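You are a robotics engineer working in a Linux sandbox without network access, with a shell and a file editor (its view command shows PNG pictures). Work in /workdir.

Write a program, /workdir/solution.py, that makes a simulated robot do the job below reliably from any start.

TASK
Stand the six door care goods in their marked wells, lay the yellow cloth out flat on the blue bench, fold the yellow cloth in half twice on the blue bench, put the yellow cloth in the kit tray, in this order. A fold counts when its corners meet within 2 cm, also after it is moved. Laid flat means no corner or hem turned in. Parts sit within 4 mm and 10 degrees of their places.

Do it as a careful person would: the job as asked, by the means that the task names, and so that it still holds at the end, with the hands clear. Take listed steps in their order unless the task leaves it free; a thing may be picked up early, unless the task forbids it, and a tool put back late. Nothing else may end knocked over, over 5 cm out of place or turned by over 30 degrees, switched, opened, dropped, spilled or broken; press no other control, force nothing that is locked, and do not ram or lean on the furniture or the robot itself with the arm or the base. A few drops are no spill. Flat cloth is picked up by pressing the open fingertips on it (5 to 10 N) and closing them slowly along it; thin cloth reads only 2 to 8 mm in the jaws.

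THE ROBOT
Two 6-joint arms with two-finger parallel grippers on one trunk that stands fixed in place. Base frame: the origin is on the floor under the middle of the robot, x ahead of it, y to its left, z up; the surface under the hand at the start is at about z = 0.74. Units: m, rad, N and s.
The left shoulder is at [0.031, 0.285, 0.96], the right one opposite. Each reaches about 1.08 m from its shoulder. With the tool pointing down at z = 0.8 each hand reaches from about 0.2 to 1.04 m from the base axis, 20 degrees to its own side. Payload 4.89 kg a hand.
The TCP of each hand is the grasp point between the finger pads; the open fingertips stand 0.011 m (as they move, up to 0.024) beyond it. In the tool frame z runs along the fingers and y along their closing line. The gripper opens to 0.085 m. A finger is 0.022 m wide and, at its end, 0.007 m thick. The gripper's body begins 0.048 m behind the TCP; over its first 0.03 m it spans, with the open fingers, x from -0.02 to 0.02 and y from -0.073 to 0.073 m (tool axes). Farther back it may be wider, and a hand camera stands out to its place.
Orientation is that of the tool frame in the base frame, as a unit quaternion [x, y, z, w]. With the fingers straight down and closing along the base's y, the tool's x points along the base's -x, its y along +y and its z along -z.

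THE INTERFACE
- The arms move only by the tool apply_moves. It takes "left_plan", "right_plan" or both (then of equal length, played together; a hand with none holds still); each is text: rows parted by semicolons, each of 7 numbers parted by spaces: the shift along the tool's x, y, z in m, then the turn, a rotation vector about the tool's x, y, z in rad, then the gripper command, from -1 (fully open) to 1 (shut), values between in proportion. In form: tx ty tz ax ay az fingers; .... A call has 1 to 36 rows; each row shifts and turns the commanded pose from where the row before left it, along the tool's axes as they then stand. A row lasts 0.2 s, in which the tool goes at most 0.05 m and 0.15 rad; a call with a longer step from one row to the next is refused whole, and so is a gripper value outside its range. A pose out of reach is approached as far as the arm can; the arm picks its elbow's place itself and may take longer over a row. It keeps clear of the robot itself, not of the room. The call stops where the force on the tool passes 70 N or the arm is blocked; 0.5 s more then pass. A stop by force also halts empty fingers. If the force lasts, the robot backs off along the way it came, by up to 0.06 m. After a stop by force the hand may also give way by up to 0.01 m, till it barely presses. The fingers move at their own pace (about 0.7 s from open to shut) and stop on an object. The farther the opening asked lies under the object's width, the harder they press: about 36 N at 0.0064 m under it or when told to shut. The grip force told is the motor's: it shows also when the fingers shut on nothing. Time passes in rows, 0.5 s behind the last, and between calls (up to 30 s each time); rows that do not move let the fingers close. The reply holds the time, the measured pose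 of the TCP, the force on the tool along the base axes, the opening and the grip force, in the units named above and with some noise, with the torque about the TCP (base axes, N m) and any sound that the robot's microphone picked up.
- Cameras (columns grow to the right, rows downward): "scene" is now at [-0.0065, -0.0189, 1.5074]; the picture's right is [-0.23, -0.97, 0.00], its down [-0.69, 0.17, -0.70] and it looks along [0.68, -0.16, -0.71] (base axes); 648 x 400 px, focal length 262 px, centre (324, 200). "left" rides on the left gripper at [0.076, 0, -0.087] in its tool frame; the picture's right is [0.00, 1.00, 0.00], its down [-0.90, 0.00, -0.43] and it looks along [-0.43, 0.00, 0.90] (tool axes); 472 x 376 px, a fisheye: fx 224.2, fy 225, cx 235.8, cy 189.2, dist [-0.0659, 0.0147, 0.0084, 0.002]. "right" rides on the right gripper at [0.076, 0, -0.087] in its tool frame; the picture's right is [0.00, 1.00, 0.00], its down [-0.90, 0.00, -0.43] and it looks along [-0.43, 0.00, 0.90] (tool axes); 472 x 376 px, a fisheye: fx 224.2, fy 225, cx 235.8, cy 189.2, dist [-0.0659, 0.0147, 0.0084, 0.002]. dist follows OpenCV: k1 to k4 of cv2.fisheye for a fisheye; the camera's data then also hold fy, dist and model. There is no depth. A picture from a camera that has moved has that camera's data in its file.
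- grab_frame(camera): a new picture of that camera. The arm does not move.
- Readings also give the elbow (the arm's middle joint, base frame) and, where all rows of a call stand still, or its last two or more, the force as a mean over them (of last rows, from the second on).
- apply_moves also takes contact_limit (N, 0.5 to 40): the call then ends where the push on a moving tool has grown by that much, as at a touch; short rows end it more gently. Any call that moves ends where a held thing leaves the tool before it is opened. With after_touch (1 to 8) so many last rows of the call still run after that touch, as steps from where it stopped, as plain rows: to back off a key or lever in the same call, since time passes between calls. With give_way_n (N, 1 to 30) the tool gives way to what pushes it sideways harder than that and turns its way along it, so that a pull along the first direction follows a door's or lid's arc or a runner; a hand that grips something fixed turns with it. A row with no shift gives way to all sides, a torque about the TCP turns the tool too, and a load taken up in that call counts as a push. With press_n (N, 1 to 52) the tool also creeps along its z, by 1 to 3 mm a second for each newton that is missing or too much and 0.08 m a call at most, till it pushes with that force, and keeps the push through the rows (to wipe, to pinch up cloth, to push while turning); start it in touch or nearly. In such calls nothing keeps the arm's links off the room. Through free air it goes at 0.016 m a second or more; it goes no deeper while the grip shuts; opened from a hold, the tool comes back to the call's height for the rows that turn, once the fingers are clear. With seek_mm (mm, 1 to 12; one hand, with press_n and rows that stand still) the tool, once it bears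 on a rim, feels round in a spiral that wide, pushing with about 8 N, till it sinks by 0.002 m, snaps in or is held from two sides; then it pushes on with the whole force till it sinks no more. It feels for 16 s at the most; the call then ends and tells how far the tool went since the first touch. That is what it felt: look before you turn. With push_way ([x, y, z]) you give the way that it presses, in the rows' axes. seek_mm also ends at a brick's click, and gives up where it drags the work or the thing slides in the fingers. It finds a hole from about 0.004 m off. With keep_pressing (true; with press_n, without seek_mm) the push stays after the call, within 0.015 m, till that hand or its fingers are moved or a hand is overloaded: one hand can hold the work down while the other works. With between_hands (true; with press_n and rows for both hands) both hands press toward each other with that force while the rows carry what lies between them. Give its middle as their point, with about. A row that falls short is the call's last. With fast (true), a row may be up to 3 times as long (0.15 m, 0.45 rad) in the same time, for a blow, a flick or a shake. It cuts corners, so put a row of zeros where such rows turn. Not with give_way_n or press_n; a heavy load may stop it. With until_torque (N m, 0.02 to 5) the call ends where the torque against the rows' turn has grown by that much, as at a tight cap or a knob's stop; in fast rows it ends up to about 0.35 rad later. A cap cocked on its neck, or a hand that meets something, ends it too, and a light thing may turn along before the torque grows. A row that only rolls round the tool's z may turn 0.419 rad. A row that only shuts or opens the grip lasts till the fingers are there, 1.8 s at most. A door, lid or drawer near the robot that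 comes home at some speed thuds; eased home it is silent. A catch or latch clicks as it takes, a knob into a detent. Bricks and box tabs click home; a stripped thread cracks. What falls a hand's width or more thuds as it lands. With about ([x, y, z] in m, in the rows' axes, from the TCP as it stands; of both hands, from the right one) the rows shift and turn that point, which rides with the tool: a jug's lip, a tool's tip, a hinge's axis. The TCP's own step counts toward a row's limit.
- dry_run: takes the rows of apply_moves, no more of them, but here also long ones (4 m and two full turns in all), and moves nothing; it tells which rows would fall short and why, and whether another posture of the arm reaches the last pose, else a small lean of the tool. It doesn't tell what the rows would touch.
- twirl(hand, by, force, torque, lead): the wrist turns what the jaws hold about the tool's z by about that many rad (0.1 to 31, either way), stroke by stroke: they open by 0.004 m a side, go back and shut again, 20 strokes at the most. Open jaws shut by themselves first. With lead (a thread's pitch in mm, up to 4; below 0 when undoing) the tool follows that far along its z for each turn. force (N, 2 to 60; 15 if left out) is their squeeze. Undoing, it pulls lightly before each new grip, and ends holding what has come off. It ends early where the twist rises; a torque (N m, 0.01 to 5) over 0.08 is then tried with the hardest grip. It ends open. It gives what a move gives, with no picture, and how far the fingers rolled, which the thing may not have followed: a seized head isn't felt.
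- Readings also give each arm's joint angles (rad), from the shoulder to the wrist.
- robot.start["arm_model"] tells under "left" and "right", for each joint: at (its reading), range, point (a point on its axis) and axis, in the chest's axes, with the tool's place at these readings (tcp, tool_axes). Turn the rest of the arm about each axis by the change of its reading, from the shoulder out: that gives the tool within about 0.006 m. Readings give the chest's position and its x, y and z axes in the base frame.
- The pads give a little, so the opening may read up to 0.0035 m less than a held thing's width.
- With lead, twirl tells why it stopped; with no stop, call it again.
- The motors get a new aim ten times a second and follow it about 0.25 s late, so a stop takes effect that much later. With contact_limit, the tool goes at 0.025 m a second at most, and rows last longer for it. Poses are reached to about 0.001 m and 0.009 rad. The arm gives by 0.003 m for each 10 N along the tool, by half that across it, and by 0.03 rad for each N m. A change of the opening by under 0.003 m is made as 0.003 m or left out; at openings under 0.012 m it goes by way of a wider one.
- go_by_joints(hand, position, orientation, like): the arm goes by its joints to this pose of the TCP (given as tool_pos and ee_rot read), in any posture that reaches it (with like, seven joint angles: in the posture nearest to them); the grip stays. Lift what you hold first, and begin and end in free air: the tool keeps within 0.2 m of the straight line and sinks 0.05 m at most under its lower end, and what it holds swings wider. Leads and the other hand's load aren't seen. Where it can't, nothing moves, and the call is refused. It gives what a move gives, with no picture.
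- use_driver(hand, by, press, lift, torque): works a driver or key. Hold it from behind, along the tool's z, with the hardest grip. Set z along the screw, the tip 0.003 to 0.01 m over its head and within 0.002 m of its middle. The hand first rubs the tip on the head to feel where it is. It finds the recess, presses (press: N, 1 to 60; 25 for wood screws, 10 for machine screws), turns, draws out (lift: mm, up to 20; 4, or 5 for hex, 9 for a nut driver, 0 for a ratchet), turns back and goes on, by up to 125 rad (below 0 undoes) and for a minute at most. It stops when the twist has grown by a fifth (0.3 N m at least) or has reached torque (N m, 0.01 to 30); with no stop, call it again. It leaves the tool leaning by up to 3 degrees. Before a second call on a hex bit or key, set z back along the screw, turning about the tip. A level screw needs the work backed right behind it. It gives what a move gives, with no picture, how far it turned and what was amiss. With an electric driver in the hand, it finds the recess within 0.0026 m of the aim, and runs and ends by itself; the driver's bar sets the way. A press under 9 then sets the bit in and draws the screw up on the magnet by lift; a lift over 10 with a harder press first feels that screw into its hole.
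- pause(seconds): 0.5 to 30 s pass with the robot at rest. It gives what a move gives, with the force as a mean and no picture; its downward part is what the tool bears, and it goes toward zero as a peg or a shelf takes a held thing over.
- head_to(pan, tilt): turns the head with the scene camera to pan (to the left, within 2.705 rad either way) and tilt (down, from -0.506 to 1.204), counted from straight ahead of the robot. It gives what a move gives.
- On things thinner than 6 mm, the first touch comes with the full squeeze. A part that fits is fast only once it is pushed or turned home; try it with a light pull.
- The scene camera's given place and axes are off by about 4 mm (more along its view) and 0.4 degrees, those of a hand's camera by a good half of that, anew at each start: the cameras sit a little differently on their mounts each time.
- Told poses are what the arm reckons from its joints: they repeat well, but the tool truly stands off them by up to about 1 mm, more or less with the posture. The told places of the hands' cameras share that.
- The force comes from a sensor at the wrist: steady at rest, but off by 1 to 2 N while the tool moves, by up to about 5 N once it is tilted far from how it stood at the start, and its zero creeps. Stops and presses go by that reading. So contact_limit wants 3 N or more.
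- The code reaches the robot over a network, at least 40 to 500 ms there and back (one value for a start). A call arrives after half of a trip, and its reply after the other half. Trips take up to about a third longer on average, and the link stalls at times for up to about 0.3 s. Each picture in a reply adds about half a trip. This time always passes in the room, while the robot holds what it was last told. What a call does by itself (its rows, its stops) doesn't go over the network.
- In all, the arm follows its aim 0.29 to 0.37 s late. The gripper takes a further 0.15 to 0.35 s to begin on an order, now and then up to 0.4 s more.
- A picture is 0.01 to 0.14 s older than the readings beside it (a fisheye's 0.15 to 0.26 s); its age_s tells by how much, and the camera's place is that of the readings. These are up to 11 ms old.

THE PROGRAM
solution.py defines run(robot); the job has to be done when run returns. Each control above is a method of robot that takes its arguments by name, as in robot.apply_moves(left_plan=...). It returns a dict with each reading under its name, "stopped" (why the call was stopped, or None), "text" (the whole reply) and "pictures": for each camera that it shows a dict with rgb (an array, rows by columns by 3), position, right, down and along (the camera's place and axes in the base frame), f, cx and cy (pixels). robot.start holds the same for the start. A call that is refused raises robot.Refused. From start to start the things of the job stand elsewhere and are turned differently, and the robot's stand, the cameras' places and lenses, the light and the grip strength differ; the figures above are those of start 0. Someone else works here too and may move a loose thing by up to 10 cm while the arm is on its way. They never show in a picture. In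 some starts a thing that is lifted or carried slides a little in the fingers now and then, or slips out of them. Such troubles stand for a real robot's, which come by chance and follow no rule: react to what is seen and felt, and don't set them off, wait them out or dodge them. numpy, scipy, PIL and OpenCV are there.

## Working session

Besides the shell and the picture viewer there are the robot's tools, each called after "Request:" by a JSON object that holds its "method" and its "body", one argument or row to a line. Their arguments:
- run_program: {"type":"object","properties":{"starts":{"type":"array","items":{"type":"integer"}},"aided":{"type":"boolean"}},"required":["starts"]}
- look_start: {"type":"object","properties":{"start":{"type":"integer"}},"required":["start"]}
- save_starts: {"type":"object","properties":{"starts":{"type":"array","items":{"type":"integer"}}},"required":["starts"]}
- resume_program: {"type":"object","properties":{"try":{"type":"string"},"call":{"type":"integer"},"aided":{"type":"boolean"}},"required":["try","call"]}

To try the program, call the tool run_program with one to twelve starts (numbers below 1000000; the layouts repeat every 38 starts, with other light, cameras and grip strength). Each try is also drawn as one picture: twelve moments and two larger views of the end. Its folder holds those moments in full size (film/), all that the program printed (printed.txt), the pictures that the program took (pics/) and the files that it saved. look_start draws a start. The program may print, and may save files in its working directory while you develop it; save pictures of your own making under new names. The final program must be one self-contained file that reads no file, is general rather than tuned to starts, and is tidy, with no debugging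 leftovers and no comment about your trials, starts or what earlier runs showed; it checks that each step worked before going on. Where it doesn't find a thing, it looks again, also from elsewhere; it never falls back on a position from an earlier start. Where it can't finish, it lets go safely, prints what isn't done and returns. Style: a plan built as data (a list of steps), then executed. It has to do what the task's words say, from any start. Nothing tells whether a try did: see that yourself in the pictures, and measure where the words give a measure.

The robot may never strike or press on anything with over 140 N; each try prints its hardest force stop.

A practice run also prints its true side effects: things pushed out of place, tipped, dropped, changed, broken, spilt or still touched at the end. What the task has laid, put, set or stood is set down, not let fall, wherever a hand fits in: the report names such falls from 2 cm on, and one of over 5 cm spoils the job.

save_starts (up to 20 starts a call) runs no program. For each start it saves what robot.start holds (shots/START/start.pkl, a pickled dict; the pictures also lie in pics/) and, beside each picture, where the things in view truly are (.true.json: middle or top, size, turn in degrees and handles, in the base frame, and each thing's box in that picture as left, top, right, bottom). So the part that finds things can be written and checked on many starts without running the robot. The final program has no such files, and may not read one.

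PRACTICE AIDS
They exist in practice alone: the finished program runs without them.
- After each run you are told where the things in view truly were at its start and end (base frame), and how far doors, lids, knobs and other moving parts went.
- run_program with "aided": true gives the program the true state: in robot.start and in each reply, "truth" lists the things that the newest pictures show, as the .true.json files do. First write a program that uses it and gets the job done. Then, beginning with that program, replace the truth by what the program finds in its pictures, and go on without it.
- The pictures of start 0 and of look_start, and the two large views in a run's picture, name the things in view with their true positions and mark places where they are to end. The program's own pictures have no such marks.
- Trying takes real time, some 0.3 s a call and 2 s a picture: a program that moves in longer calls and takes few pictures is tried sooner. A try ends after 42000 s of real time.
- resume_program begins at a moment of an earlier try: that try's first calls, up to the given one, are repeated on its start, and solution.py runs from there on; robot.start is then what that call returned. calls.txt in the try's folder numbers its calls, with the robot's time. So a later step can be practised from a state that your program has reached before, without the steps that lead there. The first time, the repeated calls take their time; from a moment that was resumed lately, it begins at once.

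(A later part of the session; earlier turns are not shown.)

```bash
cd /workdir && cat src/e_cloth.py
```

```text
CLOTH_SIDE = 0.292
FOLDED = {"wide": (0.5, 1), "long": (1, 0.5), "quarter": (0.5, 0.5)}    # depth and width, in sides
SIDEWAYS = 1.15     # the lean at which the jaws take an edge
OVER_THE_EDGE = (0.565, 0.33, 0), (0.565, 0.20, 0), (0.70, 0.08, 0)


class Outline:
    """The cloth's silhouette on a level plane."""
    STEP = 0.001

    def __init__(self, view, z, window=(0.53, 1.09, -0.66, 0.40)):
        points = grid(*window, z, self.STEP)
        rgb = cv2.GaussianBlur(view.sample(points), (0, 0), 1.0)
        labels, count = ndimage.label(ndimage.binary_closing(ndimage.binary_opening(is_yellow(rgb), iterations=2), iterations=4))
        if not count:
            raise Trouble("the cloth is not in view")
        core = labels == 1 + np.argmax(np.bincount(labels.ravel())[1:])
        inner, outer = ndimage.binary_erosion(core, iterations=3), ~ndimage.binary_dilation(core, iterations=8)
        tint = rgb @ [0.5, 0.5, -1]
        halfway = sum(tint[tuple(ndimage.distance_transform_edt(~zone, return_distances=False, return_indices=True))]
                      for zone in (inner, outer)) / 2
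        mask = ndimage.binary_fill_holes(ndimage.binary_dilation(inner, iterations=8, mask=tint > halfway))
        self.inside = points[mask][:, :2]
        if len(self.inside) < 300:
            raise Trouble("the cloth is not in view")
        self.area = len(self.inside) * self.STEP ** 2 / CLOTH_SIDE ** 2
        self.middle = self.inside.mean(0)
        rim = max(cv2.findContours(mask.astype(np.uint8), cv2.RETR_EXTERNAL, cv2.CHAIN_APPROX_NONE)[0], key=len)[:, 0]
        self.rim = points[rim[:, 1], rim[:, 0], :2]
        self.fit_sides()

    def fit_sides(self):
        """Corners run near left, far left, far right, near right; side k goes from corner k to the next."""
        self.tips = np.array([self.rim[np.argmax(self.rim @ way)] for way in ((-1, 1), (1, 1), (1, -1), (-1, -1))])
        lines, self.waves = [], []
        for k in range(4):
            a, b = self.tips[k], self.tips[(k + 1) % 4]
            along = (self.rim - a) @ (b - a) / max((b - a) @ (b - a), 1e-9)
            out = across(unit(b - a + 1e-9))
            edge = self.rim[(abs(along - 0.5) < 0.42) & ((self.rim - self.middle) @ out > 0)]
            edge = edge if len(edge) > 5 else np.array([a, b])
            line = cv2.fitLine(np.float32(edge * 1000), cv2.DIST_HUBER, 2, 0.01, 0.01).ravel().astype(float)
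            normal = across(line[:2])
            lines.append((normal, normal @ line[2:] / 1000))
            self.waves.append(np.abs(edge @ normal - lines[-1][1]).max())
        self.corners = np.array([np.linalg.lstsq([lines[k - 1][0], lines[k][0]], [lines[k - 1][1], lines[k][1]], rcond=None)[0]
                                 for k in range(4)])
        self.lengths = np.linalg.norm(np.roll(self.corners, -1, 0) - self.corners, axis=1)
        self.blunt = np.array([np.linalg.norm(self.rim - c, axis=1).min() for c in self.corners])

    def shape(self, slack=1.0):
        if self.area > 1 - 0.015 * slack and self.lengths.min() > CLOTH_SIDE - 0.008 * slack and self.blunt.max() < 0.007 + 0.004 * slack:
            return "flat"
        for name, sides in FOLDED.items():
            if np.allclose(self.lengths / CLOTH_SIDE, 2 * sides, atol=0.1) and self.blunt.max() < 0.02 and max(self.waves) < 0.015:
                return name
        return "loose"

    def is_heap(self):
        return self.area < 0.42 or np.linalg.norm(self.tips[0] - self.tips[3]) < 0.15

    def has_side_turned_in(self):
        return self.lengths[[0, 2]].min() > CLOTH_SIDE - 0.025 and self.lengths[[1, 3]].max() < CLOTH_SIDE - 0.015

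    def near_corners(self):
        """Left and right. A flat cloth's are placed by its whole square, a sharp one by its sides, a ragged one by its tip."""
        if self.shape(1.5) == "flat":
            a, b, c, d = self.corners
            half = unit(a + b - c - d + across(b + c - a - d)) * CLOTH_SIDE / 2
            return [self.corners.mean(0) + across(half) + s * half for s in (1, -1)]
        return [self.corners[k] if np.linalg.norm(self.corners[k] - self.tips[k]) < 0.006 else self.tips[k] for k in (0, 3)]

    def near_lobes(self):
        """The two tips of a heap's end that faces the robot, the left one first."""
        end = self.inside[self.inside[:, 0] < self.inside[:, 0].min() + 0.06].mean(0)
        way = unit(end - self.middle - 0.01 * X[:2])
        rim = self.rim[self.rim @ way > (self.rim @ way).max() - 0.05]
        return [rim[np.argmax(rim @ (way - s * across(way)))] for s in (1, -1)], way


def check_grip(rig, layers=1):
    if min(rig.width(h) for h in HANDS) < (0.0006 if layers == 1 else 0.0017):
        raise Trouble("a hand has missed the cloth or a layer of it")


class Pair:
    """Both hands side by side. xy is the middle between the fingertips, span runs from there to the left ones.

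    height counts from the bench, lean points the fingers ahead, splay leans each wrist away from the other,
    turn swings the whole pair to the left, and alike puts both cameras on the left instead of outside.
    """

    def __init__(self, rig, left, right, **state):
        self.rig = rig
        self.bite = 0.0     # how far from the hem's edge the fingertips hold it
        span = (np.asarray(left) - right) / 2
        self.state = dict(xy=np.asarray(left) - span, span=span, height=0.13, lean=0.0, splay=(0.0, 0.0),
                          turn=0.0, alike=False, gap=0.0) | state

    @staticmethod
    def pose(hand, xy, span, height, lean, splay, turn, alike, gap):
        line = at(heading(np.clip(np.arctan2(span[1], span[0]), 1.15, np.pi - 1.15) + turn))
        out = SIDE[hand] * line
        tilt = Rot.from_rotvec(-lean * line) * Rot.from_rotvec(np.cross(Z, out) * splay[hand == "right"])
        camera = line if alike else out
        R = tilt.as_matrix() @ np.column_stack([camera, np.cross(camera, Z), -Z])
        tips = at(xy, BENCH + height) + SIDE[hand] * Rot.from_euler("z", turn).apply(at(span))
        return tips - R[:, 2] * tip_reach(gap), R, gap

    def go(self, *stations, **options):
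        ways = {h: [] for h in HANDS}
        for station in stations:
            self.state.update(station)
            for h in HANDS:
                ways[h].append(self.pose(h, **self.state))
        return self.rig.move(ways, **options)

    def follow(self, y, *stations, **options):
        """Stations given as (x, height, lean)."""
        self.go(*[dict(xy=(x, y), height=height, lean=lean) for x, height, lean in stations], **options)

    def set_gap(self, gap):
        self.rig.set_gap(HANDS, gap)
        self.state["gap"] = gap

    def squared(self, slack=0.001):
        """The span that the hands have now, turned along y."""
        left, right = (p + R[:, 2] * tip_reach(0) for p, R in (self.rig.pose(h) for h in HANDS))
        return Y[:2] * (np.linalg.norm((left - right)[:2]) / 2 - slack)

    def pinch(self):
        """Presses the open fingertips on the cloth and closes them slowly."""
        self.go(dict(height=0.05), dict(height=0.01))
        self.rig.hold_still(HANDS, 4, press_n=7)
        self.rig.hold_still(HANDS, 4, gap=0.0, press_n=7)
        self.state["gap"] = 0.0
        for hand in HANDS:
            if self.rig.now[hand + "_grasp_force"] < 12:
                self.rig.set_gap([hand], self.rig.width(hand) + 0.004)
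                self.rig.set_gap([hand], 0.0)
        check_grip(self.rig)

    def drag(self, left, right):
        """Presses the shut fingertips on the cloth and slides them to these places."""
        self.go(dict(gap=0.0), dict(height=0.03))
        self.go(dict(height=0.002), speed=0.1)
        self.rig.hold_still(HANDS, 3, press_n=4)
        self.rig.move({h: [(self.rig.aim[h][0] + at(goal - self.state["xy"] - SIDE[h] * self.state["span"]),)]
                       for h, goal in zip(HANDS, (left, right))}, speed=0.06, press_n=4)
        self.go(dict(xy=(left + right) / 2, span=(left - right) / 2, height=0.05))

    def scoop(self, overhang):
        """Lifts the hem that droops over the bench's edge with the lower fingers, on an arc, and shuts the jaws on it."""
        y, face = self.state["xy"][1], FRONT - 0.0025 - 0.011 * np.sin(max(self.state["splay"]))

        def lower_tip(back, height, gap=0.06):
            return dict(xy=(face - back + gap / 2 * np.cos(SIDEWAYS), y), height=height + gap / 2 * np.sin(SIDEWAYS),
                        gap=gap, lean=SIDEWAYS)

        self.go(dict(xy=(FRONT - 0.03, y), height=0.13, lean=0.5, gap=0.06), lower_tip(0.045, 0.05), lower_tip(0.045, -0.034))
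        for back in (0.0035, 0.007, 0.009):
            arc = max(back, min(overhang - 0.01, 0.008))
            self.go(lower_tip(0.02, -0.034), lower_tip(0, -0.034), speed=0.1)
            self.go(lower_tip(0, -0.02), lower_tip(arc, -0.006), lower_tip(arc, 0), lower_tip(back, 0.004), speed=0.05)
            self.go(lower_tip(back, 0.004, 0.014), rows=7)
            self.set_gap(0.0)
            if max(self.rig.width(h) for h in HANDS) < 0.0065 or back > 0.008:
                break
            self.set_gap(0.06)
        self.bite = self.state["xy"][0] - FRONT + overhang - 0.002

    def stretch(self):
        """Pulls the held edge taut."""
        self.go(dict(span=(CLOTH_SIDE / 2 + 0.04) * Y[:2]), contact_limit=3)
        check_grip(self.rig)
        span = self.squared(0.003)
        self.state.update(span=span, splay=(0, 0) if span[1] > 0.1 else (0.25, 0.25))

    def let_go(self, gap=0.012, distance=0.05, outward=0.0):
        """Opens a little and draws the fingers off the cloth; where they first slide outward, their pulls on it cancel."""
        self.set_gap(max(gap, *(self.rig.width(h) + 0.008 for h in HANDS)))
        if outward:
            self.go(dict(span=self.state["span"] + outward * Y[:2], height=self.state["height"] + 0.006), speed=0.06)
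        self.rig.move({h: [(self.rig.aim[h][0] - distance * self.rig.aim[h][1][:, 2],)] for h in HANDS}, speed=0.12)
        self.set_gap(0.04)
        self.rig.move({h: [(self.rig.aim[h][0] + 0.05 * Z,)] for h in HANDS})


def lies_in_tray(job):
    return np.linalg.norm(job.cloth.middle - job.tray.point(*Tray.BAY)[:2]) < 0.035


def survey(job, x=0.76, y=LANE, top=0.001, height=0.29):
    """Looks at the cloth from above this place, or from where it turns out to be, and notes its shape."""
    rig = job.rig
    for elsewhere in (LANE - 0.24, LANE + 0.08, LANE):
        rig.move({"left": [(np.array([0.60, LANE + 0.27, 0.96]), upright(-np.pi / 2), 0.05)],
                  "right": [(np.array([x, y, BENCH + height]), upright(np.pi / 2), OPEN)]})
        view = rig.look("right")
        with suppress(Trouble):
            job.cloth = Outline(view, BENCH + top)
            if DEV: show(job.cloth)
            elsewhere = min(job.cloth.middle[1], LANE + 0.08)
            if abs(elsewhere - y) < 0.11:
                job.shape = job.shape if lies_in_tray(job) else job.cloth.shape(1 if job.attempt < 2 else 1.5)
                return job.cloth
        y = elsewhere
    raise Trouble("the cloth is not in view")


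def expect(job, shape):
    if job.shape != shape:
        raise Trouble(f"the cloth lies {job.shape}, not {shape}")


def pinch_and_draw(pair):
    """Pinches the cloth, pulls the pinches apart and draws the cloth over the bench's front edge."""
    pair.pinch()
    pair.go(dict(height=0.08), dict(xy=(0.68, LANE), height=0.33, span=pair.squared()), dict(turn=0.0))
    pair.stretch()
    pair.follow(LANE, *OVER_THE_EDGE, (0.87, 0.04, 0.15), (0.87, 0.02, 0.15), speed=0.2)
    pair.let_go(0.03)


def open_heap(job):
    """Takes a heap by its two nearest tips."""
    above = np.clip(job.cloth.middle + [-0.04, 0.04], (0.62, -0.3), (0.82, 0.0))
    tips, way = survey(job, *above, top=0.012, height=0.24).near_lobes()
    spots = [tip - (0.021 + 0.007 * (job.attempt % 3)) * unit(way - 0.5 * s * across(way)) for tip, s in zip(tips, (1, -1))]
    pair = Pair(job.rig, *spots, splay=(0.35, 0.35), gap=0.045)
    span = pair.state["span"]
    pair.go(dict(span=span + 0.07 * Y[:2]), dict(span=span))
    pinch_and_draw(pair)


def draw_by_side(job):
    """Takes the cloth by its right side, so that hems turned in at the sides come to lie near and far."""
    far, front = job.cloth.corners[2:]
    line = unit(front - far)
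    spots = front - 0.022 * line - 0.028 * across(line), far + 0.022 * line - 0.028 * across(line)
    pair = Pair(job.rig, *spots, turn=np.pi / 2, alike=True, gap=0.045)
    pair.state["span"] = -across(pair.state["span"])
    pair.go(dict(xy=(0.72, LANE), height=0.2, turn=0.0), dict(xy=np.mean(spots, 0), height=0.13, turn=np.pi / 2))
    pinch_and_draw(pair)


def lane_for(half):
    """Where a cloth of this half width is worked on."""
    return LANE + max(0, CLOTH_SIDE / 2 - half) / 2


def take_near_edge(job, overhang, layers=1, alike=False):
    """Drags the near edge out over the bench's front edge and takes it there by its ends."""
    left, right = job.cloth.near_corners()
    overhang += 0.003 * (job.attempt % 3)
    half, line = np.linalg.norm(left - right) / 2, unit(left - right)
    inward, splay = -across(line) * (overhang + 0.016), 0.22 * (half < 0.105)
    pair = Pair(job.rig, left + inward - 0.018 * line, right + inward + 0.018 * line, splay=(splay, splay))
    y = np.clip(pair.state["xy"][1], lane_for(half) - 0.015, lane_for(half) + 0.015)
    pair.drag(*[np.array([FRONT + 0.014, y + s * (half - 0.018)]) for s in (1, -1)])
    if DEV: DEV("gdrag")
    pair.state.update(span=(half - 0.015) * Y[:2], alike=alike)
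    pair.scoop(overhang)
    if DEV: print("BITE", pair.bite, pair.state["xy"][0]); DEV("gbit")
    check_grip(job.rig, layers)
    return pair


def hang(pair, y):
    pair.follow(y, (0.60, 0.09, 0.9), (0.70, 0.33, 0.0))
    check_grip(pair.rig)


def draw_out(job):
    """Hangs the cloth by its near corners and draws it back on to the bench over the front edge."""
    rig, pair = job.rig, take_near_edge(job, 0.014)
    hang(pair, LANE)
    if pair.state["span"][1] < CLOTH_SIDE / 2 - 0.018:
        pair.stretch()
    pair.follow(LANE, *OVER_THE_EDGE, (0.855, 0.07, 0.0), (0.875, 0.03, 0.05), speed=0.18)
    check_grip(rig)
    pair.set_gap(max(0.016, *(rig.width(h) + 0.008 for h in HANDS)))
    pair.follow(LANE, (0.908, 0.018, 0.25), speed=0.08)
    pair.go(dict(gap=0.04, height=0.04), dict(xy=(0.86, LANE), height=0.12))


def spread(job):
    """Works on the cloth as its outline calls for, till it lies flat."""
    cloth = survey(job)
    for _ in range(3):
        if job.shape != "flat":
            if DEV: tag("g")
            (open_heap if cloth.is_heap() else draw_by_side if cloth.has_side_turned_in() else draw_out)(job)
            if DEV: tag("r")
            cloth = survey(job)
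    expect(job, "flat")


def fold_over(pair):
    """Draws the hanging cloth just on to the bench, then lays the held hem back on the other one."""
    rig, span, hem = pair.rig, pair.state["span"][1], FRONT + 0.014
    y = lane_for(span + 0.015)
    hang(pair, y)
    pair.follow(y, *OVER_THE_EDGE, (hem + 0.2, 0.055, 0), speed=0.18)
    pair.follow(y, (hem + CLOTH_SIDE - pair.bite - 0.015, 0.05, 0), speed=0.1)
    pair.follow(y, (hem + 0.216, 0.10, 0.2), (hem + 0.146, 0.12, 0.45), (hem + 0.05, 0.06, 1.05), speed=0.12)
    check_grip(rig)
    below = []
    for hand, corner in zip(HANDS, (0, 3)):
        due = tip = np.array([hem, y + SIDE[hand] * (span + 0.015)])
        with suppress(Trouble):
            tip = Outline(rig.look(hand), BENCH, (hem - 0.03, hem + 0.08, due[1] - 0.05, due[1] + 0.05)).tips[corner]
        if DEV: print("BELOW", tip, "due", due)
        below.append(due + np.clip(tip - due, -0.025, 0.025))
    goal = np.mean(below, 0) + pair.bite * X[:2]
    pair.go(dict(xy=goal + [0.015, 0], height=0.032, lean=1.1, span=unit(below[0] - below[1]) * span),
            dict(xy=goal, height=0.021), speed=0.08)
    pair.let_go()
    pair.go(dict(xy=(0.6, LANE), height=0.18, span=0.14 * Y[:2], lean=0.0, splay=(0, 0)))


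def first_fold(job):
    if DEV: tag("gf1")
    fold_over(take_near_edge(job, 0.017))
    if DEV: tag("fold1")
    survey(job, 0.66, top=0.003)
    expect(job, "wide")


def turn_lengthwise(job):
    """Lifts the once folded cloth by its paired corners and lays it down with a short side along the front edge."""
    if DEV: tag("gturn")
    pair = take_near_edge(job, 0.017, layers=2, alike=True)
    x, y = FRONT + pair.state["span"][1] + 0.02, LANE - 0.016
    pair.follow(pair.state["xy"][1], (0.60, 0.07, 0.9), (0.68, 0.18, 0.45), speed=0.18)
    pair.go(*[dict(xy=(x, y + 0.05 * k), turn=k * np.pi / 6) for k in (1, 2, 3)])
    check_grip(job.rig)
    pair.go(*[dict(xy=(x, y + back), height=height, lean=lean)
              for back, height, lean in ((0.15, 0.14, 0.45), (0.11, 0.115, 0.45), (0.05, 0.065, 0.5), (0, 0.018, 0.6))], speed=0.12)
    check_grip(job.rig)
    pair.let_go(0.014, 0.04, outward=0.03)
    pair.go(dict(height=0.18, lean=0.3), dict(xy=(0.68, LANE), turn=0.0, lean=0.0))
    if DEV: tag("fold1t")
    survey(job, 0.66, top=0.003)
    expect(job, "long")


def second_fold(job):
    if DEV: tag("gf2")
    fold_over(take_near_edge(job, 0.018, layers=2))
    if DEV: tag("fold2")
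    survey(job, 0.61, LANE + 0.04, top=0.004, height=0.2)
    expect(job, "quarter")


def stow(job):
    """Lifts the folded cloth by its corners and lays it in the tray's bay, the crease first."""
    if lies_in_tray(job):
        return
    if DEV: tag("gstow")
    pair = take_near_edge(job, 0.021, layers=4)
    y = pair.state["xy"][1]
    pair.go(dict(xy=(0.60, y), height=0.07, lean=0.9), dict(xy=(0.68, y), height=0.2, lean=0.6, splay=(0.38, 0.02)), speed=0.15)
    x, y, _ = job.tray.point(*Tray.BAY)
    pair.follow(y, (x + 0.02, 0.2, 0.6), (x + 0.08, 0.18, 0.6), speed=0.15)
    pair.follow(y, (x + 0.08, 0.155, 0.6), (x + 0.043, 0.115, 0.6), (x - 0.02, 0.05, 0.6), (x - 0.049, 0.022, 0.6), speed=0.13)
    check_grip(job.rig)
    pair.let_go(0.018, 0.06, outward=0.028)
    pair.go(dict(xy=(0.66, y + 0.13), height=0.18, span=0.12 * Y[:2], lean=0.3, splay=(0.1, 0)))
    if DEV: tag("end")
    survey(job, x, y, top=0.016, height=0.2)
    if not lies_in_tray(job):
        raise Trouble("the cloth does not lie in the tray")


def regain_cloth(job):
    """After a mishap: a cloth that hangs is drawn on to the bench, and a folded one that overhangs is dragged back."""
    rig, was_loose = job.rig, job.shape == "loose"
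    tips = [p + R[:, 2] * tip_reach(rig.gap[h]) for h in HANDS for p, R in [rig.pose(h)]]
    pair = Pair(rig, tips[0][:2], tips[1][:2], splay=(0.3, 0.3), alike=attitude(rig.pose("right")[1])[2] < np.pi / 4)
    if any(rig.gap[h] == 0 and rig.width(h) > 0.0006 and tip[2] > BENCH + 0.08 for h, tip in zip(HANDS, tips)):
        pair.go(dict(xy=(0.70, LANE), height=0.33, span=np.clip(pair.squared(), 0, 0.14)))
        pair.follow(LANE, *OVER_THE_EDGE, (0.87, 0.02, 0.15))
    if min(rig.aim[h][0][2] for h in HANDS) < BENCH + 0.15:
        pair.let_go(0.03)
    cloth = survey(job, 0.7)
    if not was_loose and cloth.inside[:, 0].min() < FRONT - 0.004 and cloth.tips[1:3, 0].max() < 0.895:
        if DEV: tag("gback")
        spots = cloth.tips[1:3] - [[0.025, 0.02], [0.025, -0.02]]
        splay = 0.22 * (spots[0, 1] - spots[1, 1] < 0.18)
        Pair(rig, *spots, splay=(splay, splay)).drag(*(spots + 0.036 * X[:2]))
        survey(job, 0.7)
```

```bash
cd /workdir && cat src/b_rig.py src/f_plan.py
```

```text
def upright(yaw=0.0):
    """Fingers straight down; at yaw 0 they close along y and the camera is on the robot's side."""
    return Rot.from_euler("z", yaw).as_matrix() @ np.diag([-1.0, 1.0, -1.0])


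def attitude(R):
    """An orientation as tilt about x and y and yaw; between two of these the wrist never passes its stop."""
    axis = np.cross(-Z, R[:, 2])
    tilt = axis / np.sinc(np.arctan2(np.linalg.norm(axis), -R[2, 2]) / np.pi)
    camera = Rot.from_rotvec(-tilt).apply(R[:, 0])
    return np.array([*tilt[:2], np.arctan2(-camera[1], -camera[0])])


def orientation(tilt_x, tilt_y, yaw):
    return Rot.from_rotvec([tilt_x, tilt_y, 0]).as_matrix() @ upright(yaw)


def tip_reach(gap):
    """How far the fingertips stand beyond the TCP at this opening."""
    return 0.011 + 0.013 * (1 - (gap / OPEN) ** 2.2)


def posture(hand, p, R):
    """The shoulder's pan in this pose, and how much farther the arm could stretch."""
    wrist = np.asarray(p, float) - 0.242 * R[:, 2] - [0.06, 0.42 * SIDE[hand], 0.96]
    pan = np.arctan2(wrist[1], wrist[0]) + SIDE[hand] * np.arcsin(min(1.0, 0.134 / np.hypot(*wrist[:2])))
    normal = at(across(heading(pan)))
    wrist = wrist - 0.1 * unit(np.cross(R[:, 2], normal))
    return pan, 0.8165 - np.linalg.norm(wrist - normal * (wrist @ normal))


class Rig:
    """Moves the hands through poses given in the base frame."""

    def __init__(self, robot):
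        self.robot = robot
        self.now = robot.start
        self.aim = {h: self.pose(h) for h in HANDS}
        self.gap = {h: OPEN for h in HANDS}
        self.mount = {h: np.zeros(6) for h in HANDS}

    def pose(self, hand):
        return np.array(self.now[hand + "_tool_pos"], float), Rot.from_quat(self.now[hand + "_ee_rot"]).as_matrix()

    def width(self, hand):
        return self.now[hand + "_grip_width"]

    def look(self, camera):
        self.robot.pause(seconds=0.5)
        return View(self.robot.grab_frame(camera=camera)["pictures"][camera], self.mount[camera])

    def move(self, ways, speed=0.22, rows=1, **options):
        """ways: for each hand its stations (position, orientation, opening); None keeps a value."""
        last = {h: (*self.aim[h], self.gap[h]) for h in ways}
        tracks = {h: [] for h in ways}
        for leg in zip(*ways.values()):
            goals = {h: [old if new is None else new for old, new in zip(last[h], (*station, None, None, None))]
                     for h, station in zip(ways, leg)}
            turns = {h: attitude(goals[h][1]) - attitude(last[h][1]) for h in ways}
            count = int(np.ceil(max([rows] + [(np.hypot(*turn[:2]) + abs(turn[2])) / 0.145 for turn in turns.values()]
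                                    + [np.linalg.norm(goals[h][0] - last[h][0]) / (0.2 * speed) for h in ways]) - 1e-6))
            for h in ways:
                (p0, R0, g0), (p1, R1, g1) = last[h], goals[h]
                tracks[h] += [(p0 + (p1 - p0) * s, orientation(*attitude(R0) + turns[h] * s), g0 + (g1 - g0) * s)
                              for s in np.arange(1, count + 1) / count]
                last[h] = (np.array(p1, float), R1, g1)
        total = len(next(iter(tracks.values())))
        for first in range(0, total, 35):
            part = {h: track[first:first + 35] for h, track in tracks.items()}
            if not self.play({h: track + track[-1:] * (not options) for h, track in part.items()}, options):
                return False
        return True

    def play(self, tracks, options):
        """Runs one call. False where it ended at a touch that was asked for; any other stop is trouble."""
        plans = {}
        for h, track in tracks.items():
            (p0, R0), rows = self.aim[h], []
            for p, R, gap in track:
                row = [*(R0.T @ (p - p0)), *Rot.from_matrix(R0.T @ R).as_rotvec(), np.clip(1 - 2 * gap / OPEN, -1, 1)]
                rows.append(" ".join(f"{v:.6f}" for v in row))
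                p0, R0 = p, R
            plans[h + "_plan"] = ";".join(rows)
        try:
            self.now = self.robot.apply_moves(**plans, **options)
        except self.robot.Refused as refusal:
            raise Trouble(f"a move was refused: {refusal}")
        for h, track in tracks.items():
            self.aim[h], self.gap[h] = self.pose(h), track[-1][2]
        stopped, off = self.now["stopped"], max(np.linalg.norm(self.aim[h][0] - tracks[h][-1][0]) for h in tracks)
        if stopped and "contact_limit" in options:
            return False
        if stopped or (off > 0.015 and "press_n" not in options):
            raise Trouble(stopped or "a hand fell short of its aim")
        return True

    def hold_still(self, hands, rows, gap=None, **options):
        self.move({h: [(None, None, gap)] for h in hands}, rows=rows, **options)

    def rise(self, hand, z):
        if self.aim[hand][0][2] < z - 0.005:
            self.move({hand: [(at(self.aim[hand][0], z),)]})

    def set_gap(self, hands, gap):
        try:
            self.move({h: [(None, None, gap), ()] for h in hands})
        except Trouble:
            self.move({h: [(None, None, gap), ()] for h in hands})


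@dataclass(frozen=True)
class Step:
    name: str
    act: object
    recover: object = None  # what makes ready for another try
    tries: int = 3
    needs: str = None       # the cloth's shape that the step starts from


PLAN = [
    Step("find the tray's wells", find_wells),
    Step("find the goods", find_goods),
    *[Step(f"stand good {number} of 6 in its well", stand_next_good, regain_good, 8) for number in range(1, 7)],
    Step("slide the tray aside", make_room, let_go_of_tray, needs="loose"),
    Step("lay the cloth out flat", spread, regain_cloth, 7),
    Step("fold the cloth in half", first_fold, regain_cloth, 4, "flat"),
    Step("turn the cloth lengthwise", turn_lengthwise, regain_cloth, 4, "wide"),
    Step("fold the cloth in half again", second_fold, regain_cloth, 4, "long"),
    Step("slide the tray back", put_tray_back, let_go_of_tray, needs="quarter"),
    Step("put the cloth in the tray", stow, regain_cloth, 4, "quarter"),
]


def perform(job, step):
    """Tries a step till it is done or the cloth no longer lies as it needs. False where the tries run out."""
    for job.attempt in range(step.tries):
        try:
            if DEV: tag(step.act.__name__.split("_")[-1])
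            if job.attempt and step.recover:
                step.recover(job)
            if step.needs in (None, job.shape):
                step.act(job)
            return True
        except Trouble as trouble:
            print(f"{step.name}: {trouble}")
    with suppress(Trouble):
        if step.recover:
            step.recover(job)
    return False


def run(robot):
    job, number, needs = Job(robot), 0, [step.needs for step in PLAN]
    for _ in range(len(PLAN) + 12):
        if number == len(PLAN) or not perform(job, PLAN[number]):
            break
        number = number + 1 if needs[number] in (None, job.shape) else needs.index(job.shape)
    if number < len(PLAN):
        print("Not done:", "; ".join(step.name for step in PLAN[number:]))
    for hand in HANDS:
        with suppress(Trouble):
            job.rig.rise(hand, TRAVEL)
```

```bash
cd /workdir && cat src/a_view.py src/d_goods.py
```

```text
"""Packs the door care kit: six goods into their wells, then the cloth, spread, folded twice and laid in the tray."""
from contextlib import suppress
from dataclasses import dataclass

import cv2
import numpy as np
from scipy import ndimage, optimize
from scipy.spatial.transform import Rotation as Rot

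HANDS = ("left", "right")
SIDE = {"left": 1, "right": -1}
X, Y, Z = np.eye(3)
OPEN = 0.085
BENCH = 0.74
FRONT = 0.59
BENCH_COLOUR = np.array([115.0, 135.0, 170.0])


class Trouble(Exception):
    """A step did not do what it should."""


def unit(v):
    return np.asarray(v, float) / np.linalg.norm(v, axis=-1, keepdims=True)


def dot(a, b):
    return np.sum(a * b, -1, keepdims=True)


def at(xy, z=0.0):
    return np.array([xy[0], xy[1], z], float)


def across(v):
    """The level direction a quarter turn to the left of v."""
    return np.array([-v[1], v[0]])


def heading(angle):
    return np.array([np.cos(angle), np.sin(angle)])


class View:
    """A picture with its camera's geometry, its colours balanced on the blue bench."""

    def __init__(self, pic, mount=np.zeros(6)):
        self.rgb = np.ascontiguousarray(pic["rgb"][..., :3]).astype(np.float32)
        self.told = np.array(pic["position"], float), np.array([pic["right"], pic["down"], pic["along"]], float)
        self.origin, self.axes = self.mounted(mount)
        self.focal = np.array([pic["f"], pic.get("fy", pic["f"])], float)
        self.centre = np.array([pic["cx"], pic["cy"]], float)
        self.dist = None if pic.get("dist") is None else np.array(pic["dist"], float)
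        bench = self.sample(grid(0.62, 1.06, -0.62, 0.46, BENCH, 0.005)).reshape(-1, 3)
        bench = bench[(bench[:, 2] > 1.08 * bench[:, 0]) & (bench[:, 2] > 60)]
        if len(bench) > 50:
            usual, glare = np.median(bench, 0), np.clip((self.rgb - 225) / 30, 0, 1)
            self.rgb *= np.float32(BENCH_COLOUR / usual if usual[2] < 245 else 0.75)
            self.rgb += glare * (self.rgb.max(-1, keepdims=True) - self.rgb)

    def mounted(self, mount):
        """The camera's place and axes where it sits off its told ones by this shift and turn."""
        origin, axes = self.told
        return origin + mount[:3] @ axes, Rot.from_rotvec(mount[3:]).as_matrix() @ axes

    def pixels(self, points):
        q = (np.asarray(points, float) - self.origin) @ self.axes.T
        if self.dist is None:
            return self.centre + self.focal * q[..., :2] / np.maximum(q[..., 2:], 1e-6)
        r = np.linalg.norm(q[..., :2], axis=-1, keepdims=True) + 1e-12
        angle = np.arctan2(r, q[..., 2:])
        return self.centre + self.focal * q[..., :2] / r * angle * np.polyval([*self.dist[::-1], 1], angle ** 2)

    def shows(self, points):
        """Which points lie in the picture, clear of its round border and of the gripper."""
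        u, v = np.moveaxis(self.pixels(points) - self.centre, -1, 0)
        return (v > 12 - self.centre[1]) & (np.hypot(u, v) < 215) & (v < np.where(abs(u) < 60, 110, 25))

    def sample(self, points, image=None):
        """The picture's colours at an array of points (two or more leading axes)."""
        uv = self.pixels(points).astype(np.float32)
        flat = uv.reshape(len(uv), -1, 2)
        found = cv2.remap(self.rgb if image is None else image, flat[..., 0], flat[..., 1], cv2.INTER_LINEAR)
        return found.reshape(uv.shape[:-1] + found.shape[2:])


def grid(x0, x1, y0, y1, z, step):
    gx, gy = np.meshgrid(np.arange(x0, x1, step), np.arange(y0, y1, step), indexing="ij")
    return np.stack([gx, gy, np.full_like(gx, z)], -1)


CARRY = BENCH + 0.048   # the height of a carried good's foot
TRAVEL = 0.93           # the height at which an empty hand clears the goods
AISLE = FRONT + 0.04    # goods go along the bench's front at this x
LEAFLET = 0.9           # the leaflet leans behind this x
LANE = -0.09            # both hands reach the whole cloth where its middle is at this y


class Job:
    """The robot and what it has found out so far."""

    def __init__(self, robot):
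        self.rig = Rig(robot)
        self.attempt = 0
        self.tray = None
        self.home = None        # the tray's y before it was slid
        self.wells = {}         # each good's well, in the tray's axes
        self.feet = {}          # where each good stands
        self.waiting = []       # the goods that are not yet in their wells
        self.good, self.hand, self.held = None, "right", None   # the good in work, its hand, its foot in that tool's frame
        self.before = []        # views of the tray without the good in work
        self.cloth, self.shape = None, "loose"

    def elsewhere(self):
        """A shift of the places to look from, another one for each try of a step."""
        return self.attempt % 4 * np.array([-0.02, 0.015, 0.02])

    def gate(self):
        """Where the left hand, which cannot reach the wells, leaves goods for the right one."""
        return np.array([AISLE + 0.01, self.tray.middle[1] + 0.43])

    def hand_for(self, p):
        left, right = (posture(hand, at(p, TRAVEL), upright())[1] for hand in HANDS)
        return "left" if p[1] > self.gate()[1] + 0.06 or right < min(0.02, left) else "right"

    def way_from(self, p):
        """The way to the tray's bay: along the bench's front, round the cloth, and squarely over the near wall."""
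        (x, y), gate = self.tray.middle, self.gate()
        entry = np.clip(p[1], y - 0.06, y + 0.06)
        way = [gate if p[1] > gate[1] else (AISLE, p[1]), (AISLE, entry), (x - 0.06, entry)]
        return way[2:] if p[0] > x - 0.14 and p[1] < y + 0.135 else way

    def others(self):
        return {good: foot for good, foot in self.feet.items() if good is not self.good}


def park(job, hand):
    job.rig.rise(hand, TRAVEL)
    place, (p, R) = (0.60, job.tray.middle[1] + 0.75) if hand == "left" else (0.75, job.tray.middle[1]), job.rig.aim[hand]
    if np.linalg.norm(p[:2] - place) > 0.01:
        job.rig.move({hand: [(at(place, 0.98), upright(attitude(R)[2]))]})


def look_round(rig, hand, p):
    """Three views from one place, with the hand turned a quarter further for each."""
    views, order = [], 1 if attitude(rig.aim[hand][1])[2] < 0 else -1
    for yaw in (-np.pi / 2, 0, np.pi / 2)[::order]:
        rig.move({hand: [(p, upright(yaw), OPEN)]})
        views.append(rig.look(hand))
    return views[::order]


def look_into_tray(job):
    job.rig.rise("right", TRAVEL)
    return look_round(job.rig, "right", job.tray.point(0.02, 0, 0.96))


def find_tray(job):
    job.rig.rise("right", TRAVEL)
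    for y in (job.tray.middle[1] if job.tray else -0.3, -0.42, -0.18):
        job.rig.move({"right": [(np.array([0.80, y, 0.98]), upright(), OPEN)]})
        view = job.rig.look("right")
        with suppress(Trouble):
            job.tray = Tray(view)
            if DEV: print("TRAY", job.tray.middle, np.degrees(job.tray.turn))
            return view
    raise Trouble("the tray is not in view")


def find_wells(job):
    """Finds the wells, reads their marks and lets them tell how the right camera sits."""
    views = [find_tray(job)]
    views += look_round(job.rig, "right", job.tray.point(0.085, 0, 0.86) + job.elsewhere())
    sightings = [(view, k, find_well(view, good, job.tray.point(*well)))
                 for k, (good, well) in enumerate(zip(GOODS, Tray.WELLS)) for view in views]
    sightings = [sighting for sighting in sightings if sighting[2] is not None]
    wells = [middle for view, k, middle in sightings if view is views[2]]
    if len(wells) < 6 or len(sightings) < 15:
        raise Trouble("the wells are not in view")
    job.rig.mount["right"] = fit_mount(sightings)
    marks = [near(well - 0.0275 * at(heading(job.tray.turn)), 0.002, 0.0005, Tray.BLOCK) for well in wells[:4]]
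    sticks = sticks_by_colour([np.median(views[2].sample(mark), (0, 1)) for mark in marks])
    job.wells = dict(zip([*sticks, BOTTLE, TIN], Tray.WELLS))
    if DEV: print("WELLS", len(sightings), job.rig.mount["right"] * 1000, [g.name for g in sticks])
    park(job, "right")


def find_goods(job):
    """Finds the six goods and lets them tell how the left camera sits."""
    rig, y = job.rig, job.tray.middle[1] + 0.59
    rig.rise("left", 0.98)
    views = [view for side in (-0.11, 0.11) for view in look_round(rig, "left", [0.78, y + side, 0.98] + job.elsewhere())]
    feet = []
    for good in (TIN, BOTTLE, *STICKS):
        feet.append(locate(views, good, grid(FRONT, LEAFLET, y - 0.32, y + 0.3, BENCH, 0.0025), feet))
        if DEV: print("FOUND", feet[-1], locate.score)
    job.waiting = [TIN, BOTTLE, *sticks_by_colour([stick_colour(views, foot) for foot in feet[2:]])]
    job.feet = dict(zip(job.waiting, feet))
    sightings = [(view, good, pinpoint(view, good, foot)) for good, foot in job.feet.items() for view in views]
    rig.mount["left"] = fit_mount([(view, good, foot + good.body / 2 * Z) for view, good, foot in sightings if foot is not None])
    if DEV: print("GOODS", rig.mount["left"] * 1000, {g.name[:5]: (f[:2] - KNOWN[g.name]["centre"][:2]).round(3) for g, f in job.feet.items() if g.name in KNOWN})


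def free_turn(job, foot, liked):
    """The hand's orientation that leaves its fingers most room round the good at this place."""
    def room(yaw):
        least = min(0.02, LEAFLET - foot[0] - 0.07 * abs(np.sin(yaw)) - 0.02 * abs(np.cos(yaw)))
        for other, there in job.others().items():
            over = there[2] + other.height - foot[2] - job.good.grip
            extent = 0.011 if over < 0.031 else 0.02, job.good.radius + 0.016 + max(0, over - 0.012) / 2
            beyond = np.maximum(abs((there - foot) @ upright(yaw))[:2] - extent, 0)
            least = min(least, np.linalg.norm(beyond) - other.radius)
        return least - 0.002 * abs(yaw - liked)

    return upright(max(np.linspace(-np.pi / 2, np.pi / 2, 25), key=room))


def holds_good(job):
    return job.rig.gap[job.hand] < 2 * job.good.radius and abs(job.rig.width(job.hand) - 2 * job.good.radius) < 0.0022


def held_foot(job):
    p, R = job.rig.pose(job.hand)
    return p + R @ job.held


def reach_over(job, hand, p, R):
    park(job, "right" if hand == "left" else "left")
    job.hand = hand
    job.rig.rise(hand, TRAVEL)
    job.rig.move({hand: [(at(p, TRAVEL), R, OPEN), (p + 0.11 * Z,)]})


def grip(job, foot, tips, depth):
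    """Feels down the last depth to this point with the open fingertips and shuts them on the good."""
    rig, hand, width = job.rig, job.hand, 2 * job.good.radius
    goal = tips - tip_reach(width) * rig.aim[hand][1][:, 2]
    rig.move({hand: [(None, None, width + 0.016), (goal + (depth + 0.005) * Z,)]}, speed=0.1)
    if not rig.move({hand: [(goal,)]}, speed=0.025, contact_limit=6):
        if rig.aim[hand][0][2] > goal[2] + 0.006:
            raise Trouble("a finger has met something")
        rig.move({hand: [(rig.aim[hand][0] + 0.004 * Z,)]})
    rig.set_gap([hand], width - 0.004)
    if not holds_good(job):
        raise Trouble(f"the {job.good.name} is not in the jaws")
    p, R = rig.pose(hand)
    job.held = R.T @ (foot - p) * [1, 0, 1]


def take(job, hand):
    """Looks at the standing good from close by and grips it."""
    good, foot = job.good, job.feet[job.good]
    reach_over(job, hand, foot, free_turn(job, foot, np.pi / 2 * (hand == "right")))
    foot = pinpoint(job.rig.look(hand), good, foot)
    if DEV: print("HOVER", good.name, foot, pinpoint.score, KNOWN.get(good.name, {}).get("centre"))
    if foot is None:
        raise Trouble(f"the {good.name} is no longer where it was")
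    job.feet[good] = foot
    grip(job, foot, foot + good.grip * Z, min(good.height, 0.06) - good.grip)


def carry(job, feet, R=None, speed=0.12, **options):
    """Takes the held good's foot through these points. False where it ended at a touch."""
    if DEV: print("  carry", np.round(feet[-1], 4))
    now = job.rig.pose(job.hand)[1]
    reached = job.rig.move({job.hand: [(foot - (now if R is None else R) @ job.held, R) for foot in feet]}, speed, **options)
    if not holds_good(job):
        raise Trouble(f"the {job.good.name} has left the jaws")
    return reached


def bring(job, way, R, bulk=0.0):
    """Lifts the good just clear of the tray and of the goods by this way and carries it along. One that lies has more bulk."""
    foot = held_foot(job)
    path = np.concatenate([np.linspace(a, b, 50) for a, b in zip([foot[:2], *way], way)])
    tops = [there[2] + other.height + 0.008 for other, there in job.others().items()
            if np.linalg.norm(path - there[:2], axis=1).min() < other.radius + job.good.radius + 0.014 + 4 * bulk]
    height = max(CARRY, foot[2], *tops) + bulk
    carry(job, [at(foot, height)])
    carry(job, [at(xy, height) for xy in way], R)


def lower(job, foot):
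    return carry(job, [foot], speed=0.025, contact_limit=4)


def release(job):
    rig, hand, foot = job.rig, job.hand, held_foot(job)
    job.feet[job.good], job.held = at(foot, job.tray.ground(foot)), None
    rig.set_gap([hand], 2 * job.good.radius + 0.01)
    p, R = rig.aim[hand]
    rig.move({hand: [(p - 0.04 * R[:, 2],), (at(p - 0.04 * R[:, 2], TRAVEL),)]})


def set_down(job):
    if lower(job, at(held_foot(job), BENCH - 0.012)):
        raise Trouble(f"the {job.good.name} has not met the bench")
    release(job)


def leave_at_gate(job, *way):
    bring(job, [*way, job.gate()], free_turn(job, at(job.gate(), BENCH), attitude(job.rig.aim[job.hand][1])[2]))
    set_down(job)


def seat(job):
    """Carries the good to its well, looks at the well once more and feels the good in."""
    tray, good = job.tray, job.good
    x, y = job.wells[good]
    bring(job, [*job.way_from(job.feet[good]), tray.point(x - 0.065, y)[:2]], upright(np.pi / 2 + tray.turn))
    well = find_well(job.rig.look("right"), good, tray.point(x, y))
    if DEV: print("WELL", well, find_well.score, "foot", held_foot(job), "true", KNOWN.get(good.name, {}).get("centre"), KNOWN.get(good.name, {}).get("tilt"))
    if well is None:
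        raise Trouble(f"the well of the {good.name} is not in view")
    well = well - 0.001 * X
    carry(job, [at(well, CARRY)])
    lower(job, well + 0.002 * Z)
    for miss in (0 * X, -X, X, Y, -Y):
        foot = held_foot(job)
        carry(job, [foot + 0.003 * Z, at(well + 0.0016 * miss, foot[2] + 0.003)], speed=0.03)
        lower(job, at(well + 0.0016 * miss, Tray.FLOOR - 0.008))
        if DEV: print("INSERT", miss, held_foot(job) - at(well, Tray.FLOOR), job.rig.now["right_wrist_torque"])
        if held_foot(job)[2] < Tray.FLOOR + 0.007:
            return release(job)
    raise Trouble(f"the {good.name} does not go into its well")


def stand_next_good(job):
    """Stands the good that is foremost on the way in its well, so that none is carried over another."""
    def distance(good):
        return np.linalg.norm(np.diff([job.feet[good][:2], *job.way_from(job.feet[good])], axis=0), axis=1).sum()

    if not job.attempt or not job.before:
        job.good, job.before = min(job.waiting, key=distance), []
        if DEV: tag("ref")
        job.before = look_into_tray(job)
    if DEV: tag(job.good.name.split()[0])
    if job.hand_for(job.feet[job.good]) == "left":
        take(job, "left")
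        leave_at_gate(job)
    take(job, "right")
    seat(job)
    job.waiting.remove(job.good)


def search_tray(job):
    views, y = look_into_tray(job), job.tray.middle[1]
    places = grid(FRONT, 1.0, y - 0.17, y + 0.24, Tray.RIM, 0.003).reshape(-1, 3)
    return find_pose(views, [*map(changed, job.before, views)], job.good, job.tray, places)


def search_bench(job, xy):
    hand = job.hand_for(xy)
    park(job, "right" if hand == "left" else "left")
    views = look_round(job.rig, hand, at(xy, 0.95) + job.elsewhere())
    places = near(xy, 0.18, 0.003, BENCH + 0.025).reshape(-1, 3)
    places = places[is_clear(places, job.others().values()) & (job.tray.ground(places) == BENCH) & (places[:, 0] < LEAFLET + 0.02)]
    return find_pose(views, [~is_yellow(view.rgb) for view in views], job.good, job.tray, places)


def search(job, lost):
    """The foot and axis of the good in work, looked for where it was lost and then all along the bench."""
    y = job.tray.middle[1]
    spots = sorted(((0.74, y + offset) for offset in (-0.22, 0, 0.24, 0.46, 0.68)), key=lambda xy: abs(xy[1] - lost[1]))
    for xy in [(min(lost[0], 0.8), lost[1])] * int(lost[1] > y + 0.15) + spots:
        with suppress(Trouble):
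            return search_tray(job) if xy[1] == y else search_bench(job, xy)
    raise Trouble(f"the {job.good.name} is not found")


def stand_up(job, foot, axis):
    """Takes a fallen good across its axis and tips it upright at the bench's front, where the hand may lie level."""
    good, tilt, lean = job.good, min(np.arccos(axis[2]), np.pi / 2), 0.2
    tips = foot + good.grip * axis - min(0.008, good.radius - 0.004) * Z
    hand = job.hand_for(tips + 0.045 * axis)
    yaws = np.clip(posture(hand, tips, upright())[0] + np.linspace(-2.85, 2.85, 200), -3.1, 3.1)
    yaw = max(yaws, key=lambda angle: heading(angle) @ axis[:2])
    reach_over(job, hand, tips, orientation(*lean * across(heading(yaw)), yaw))
    grip(job, foot, tips, 0.03)
    place = np.array([AISLE, np.clip(foot[1], job.tray.middle[1] + 0.17, job.gate()[1])])
    bring(job, [(AISLE, min(foot[1], place[1])), place], orientation(0, lean, 0), bulk=good.radius)
    carry(job, [held_foot(job)], orientation(0, lean - tilt, 0))
    set_down(job)
    job.rig.move({hand: [(at(place, TRAVEL), upright())]})


def regain_good(job):
    """After a mishap: a good that is still held is put back on the bench. Then it is looked for, and stood up if need be."""
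    good = job.good
    if job.held is not None and holds_good(job):
        leave_at_gate(job, (AISLE, min(held_foot(job)[1], job.gate()[1])))
        find_tray(job)
    elif job.held is not None:
        stop = held_foot(job)
        job.feet[good], job.held = stop + np.clip(job.feet[good] - stop, -0.03, 0.03), None
    job.rig.set_gap([job.hand], 2 * good.radius + 0.016)
    for hand in HANDS:
        park(job, hand)
    foot, axis = search(job, job.feet[good])
    if DEV: print("REFOUND", foot + axis * good.height / 2, axis, find_pose.score, KNOWN.get(good.name))
    top = foot + good.height * axis
    fell_back = abs(axis[2]) < 0.2 and (top - foot)[:2] @ (job.feet[good] - (foot + top) / 2)[:2] > 0
    if good is not BOTTLE and (axis[2] < -0.2 or fell_back):
        foot, axis = top, -axis
    job.feet[good] = foot
    if axis[2] < 0.95:
        if DEV: tag("standup")
        stand_up(job, foot, axis)


def slide_tray(job, limit):
    """Slides the tray by its right wall to its own place, or to this y where that lies farther right."""
    rig = job.rig
    find_tray(job)
    home = job.tray.middle[1] if job.home is None else job.home
    goal = min(home, limit)
    shift = goal - job.tray.middle[1]
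    if abs(shift) < 0.012:
        return
    wall = job.tray.point(0.005, 0.0035 - Tray.HALF[1], Tray.RIM + 0.007)
    rig.move({"right": [(at(wall, TRAVEL), upright(), 0.035), (wall + 0.025 * Z,)]})
    if not rig.move({"right": [(wall,)]}, speed=0.025, contact_limit=6):
        raise Trouble("a finger has met the tray")
    rig.set_gap(["right"], 0.003)
    if not 0.004 < rig.width("right") < 0.012:
        raise Trouble("the tray's wall is not in the jaws")
    job.home = home
    rig.move({"right": [(wall + shift * Y,)]}, speed=0.05)
    rig.set_gap(["right"], 0.03)
    job.tray.middle[1] = goal
    find_tray(job)
    if abs(goal - job.tray.middle[1]) > 0.012:
        raise Trouble("the tray has not followed")


def make_room(job):
    slide_tray(job, LANE - 0.34)


def put_tray_back(job):
    slide_tray(job, np.inf)


def let_go_of_tray(job):
    job.rig.set_gap(["right"], 0.035)
```

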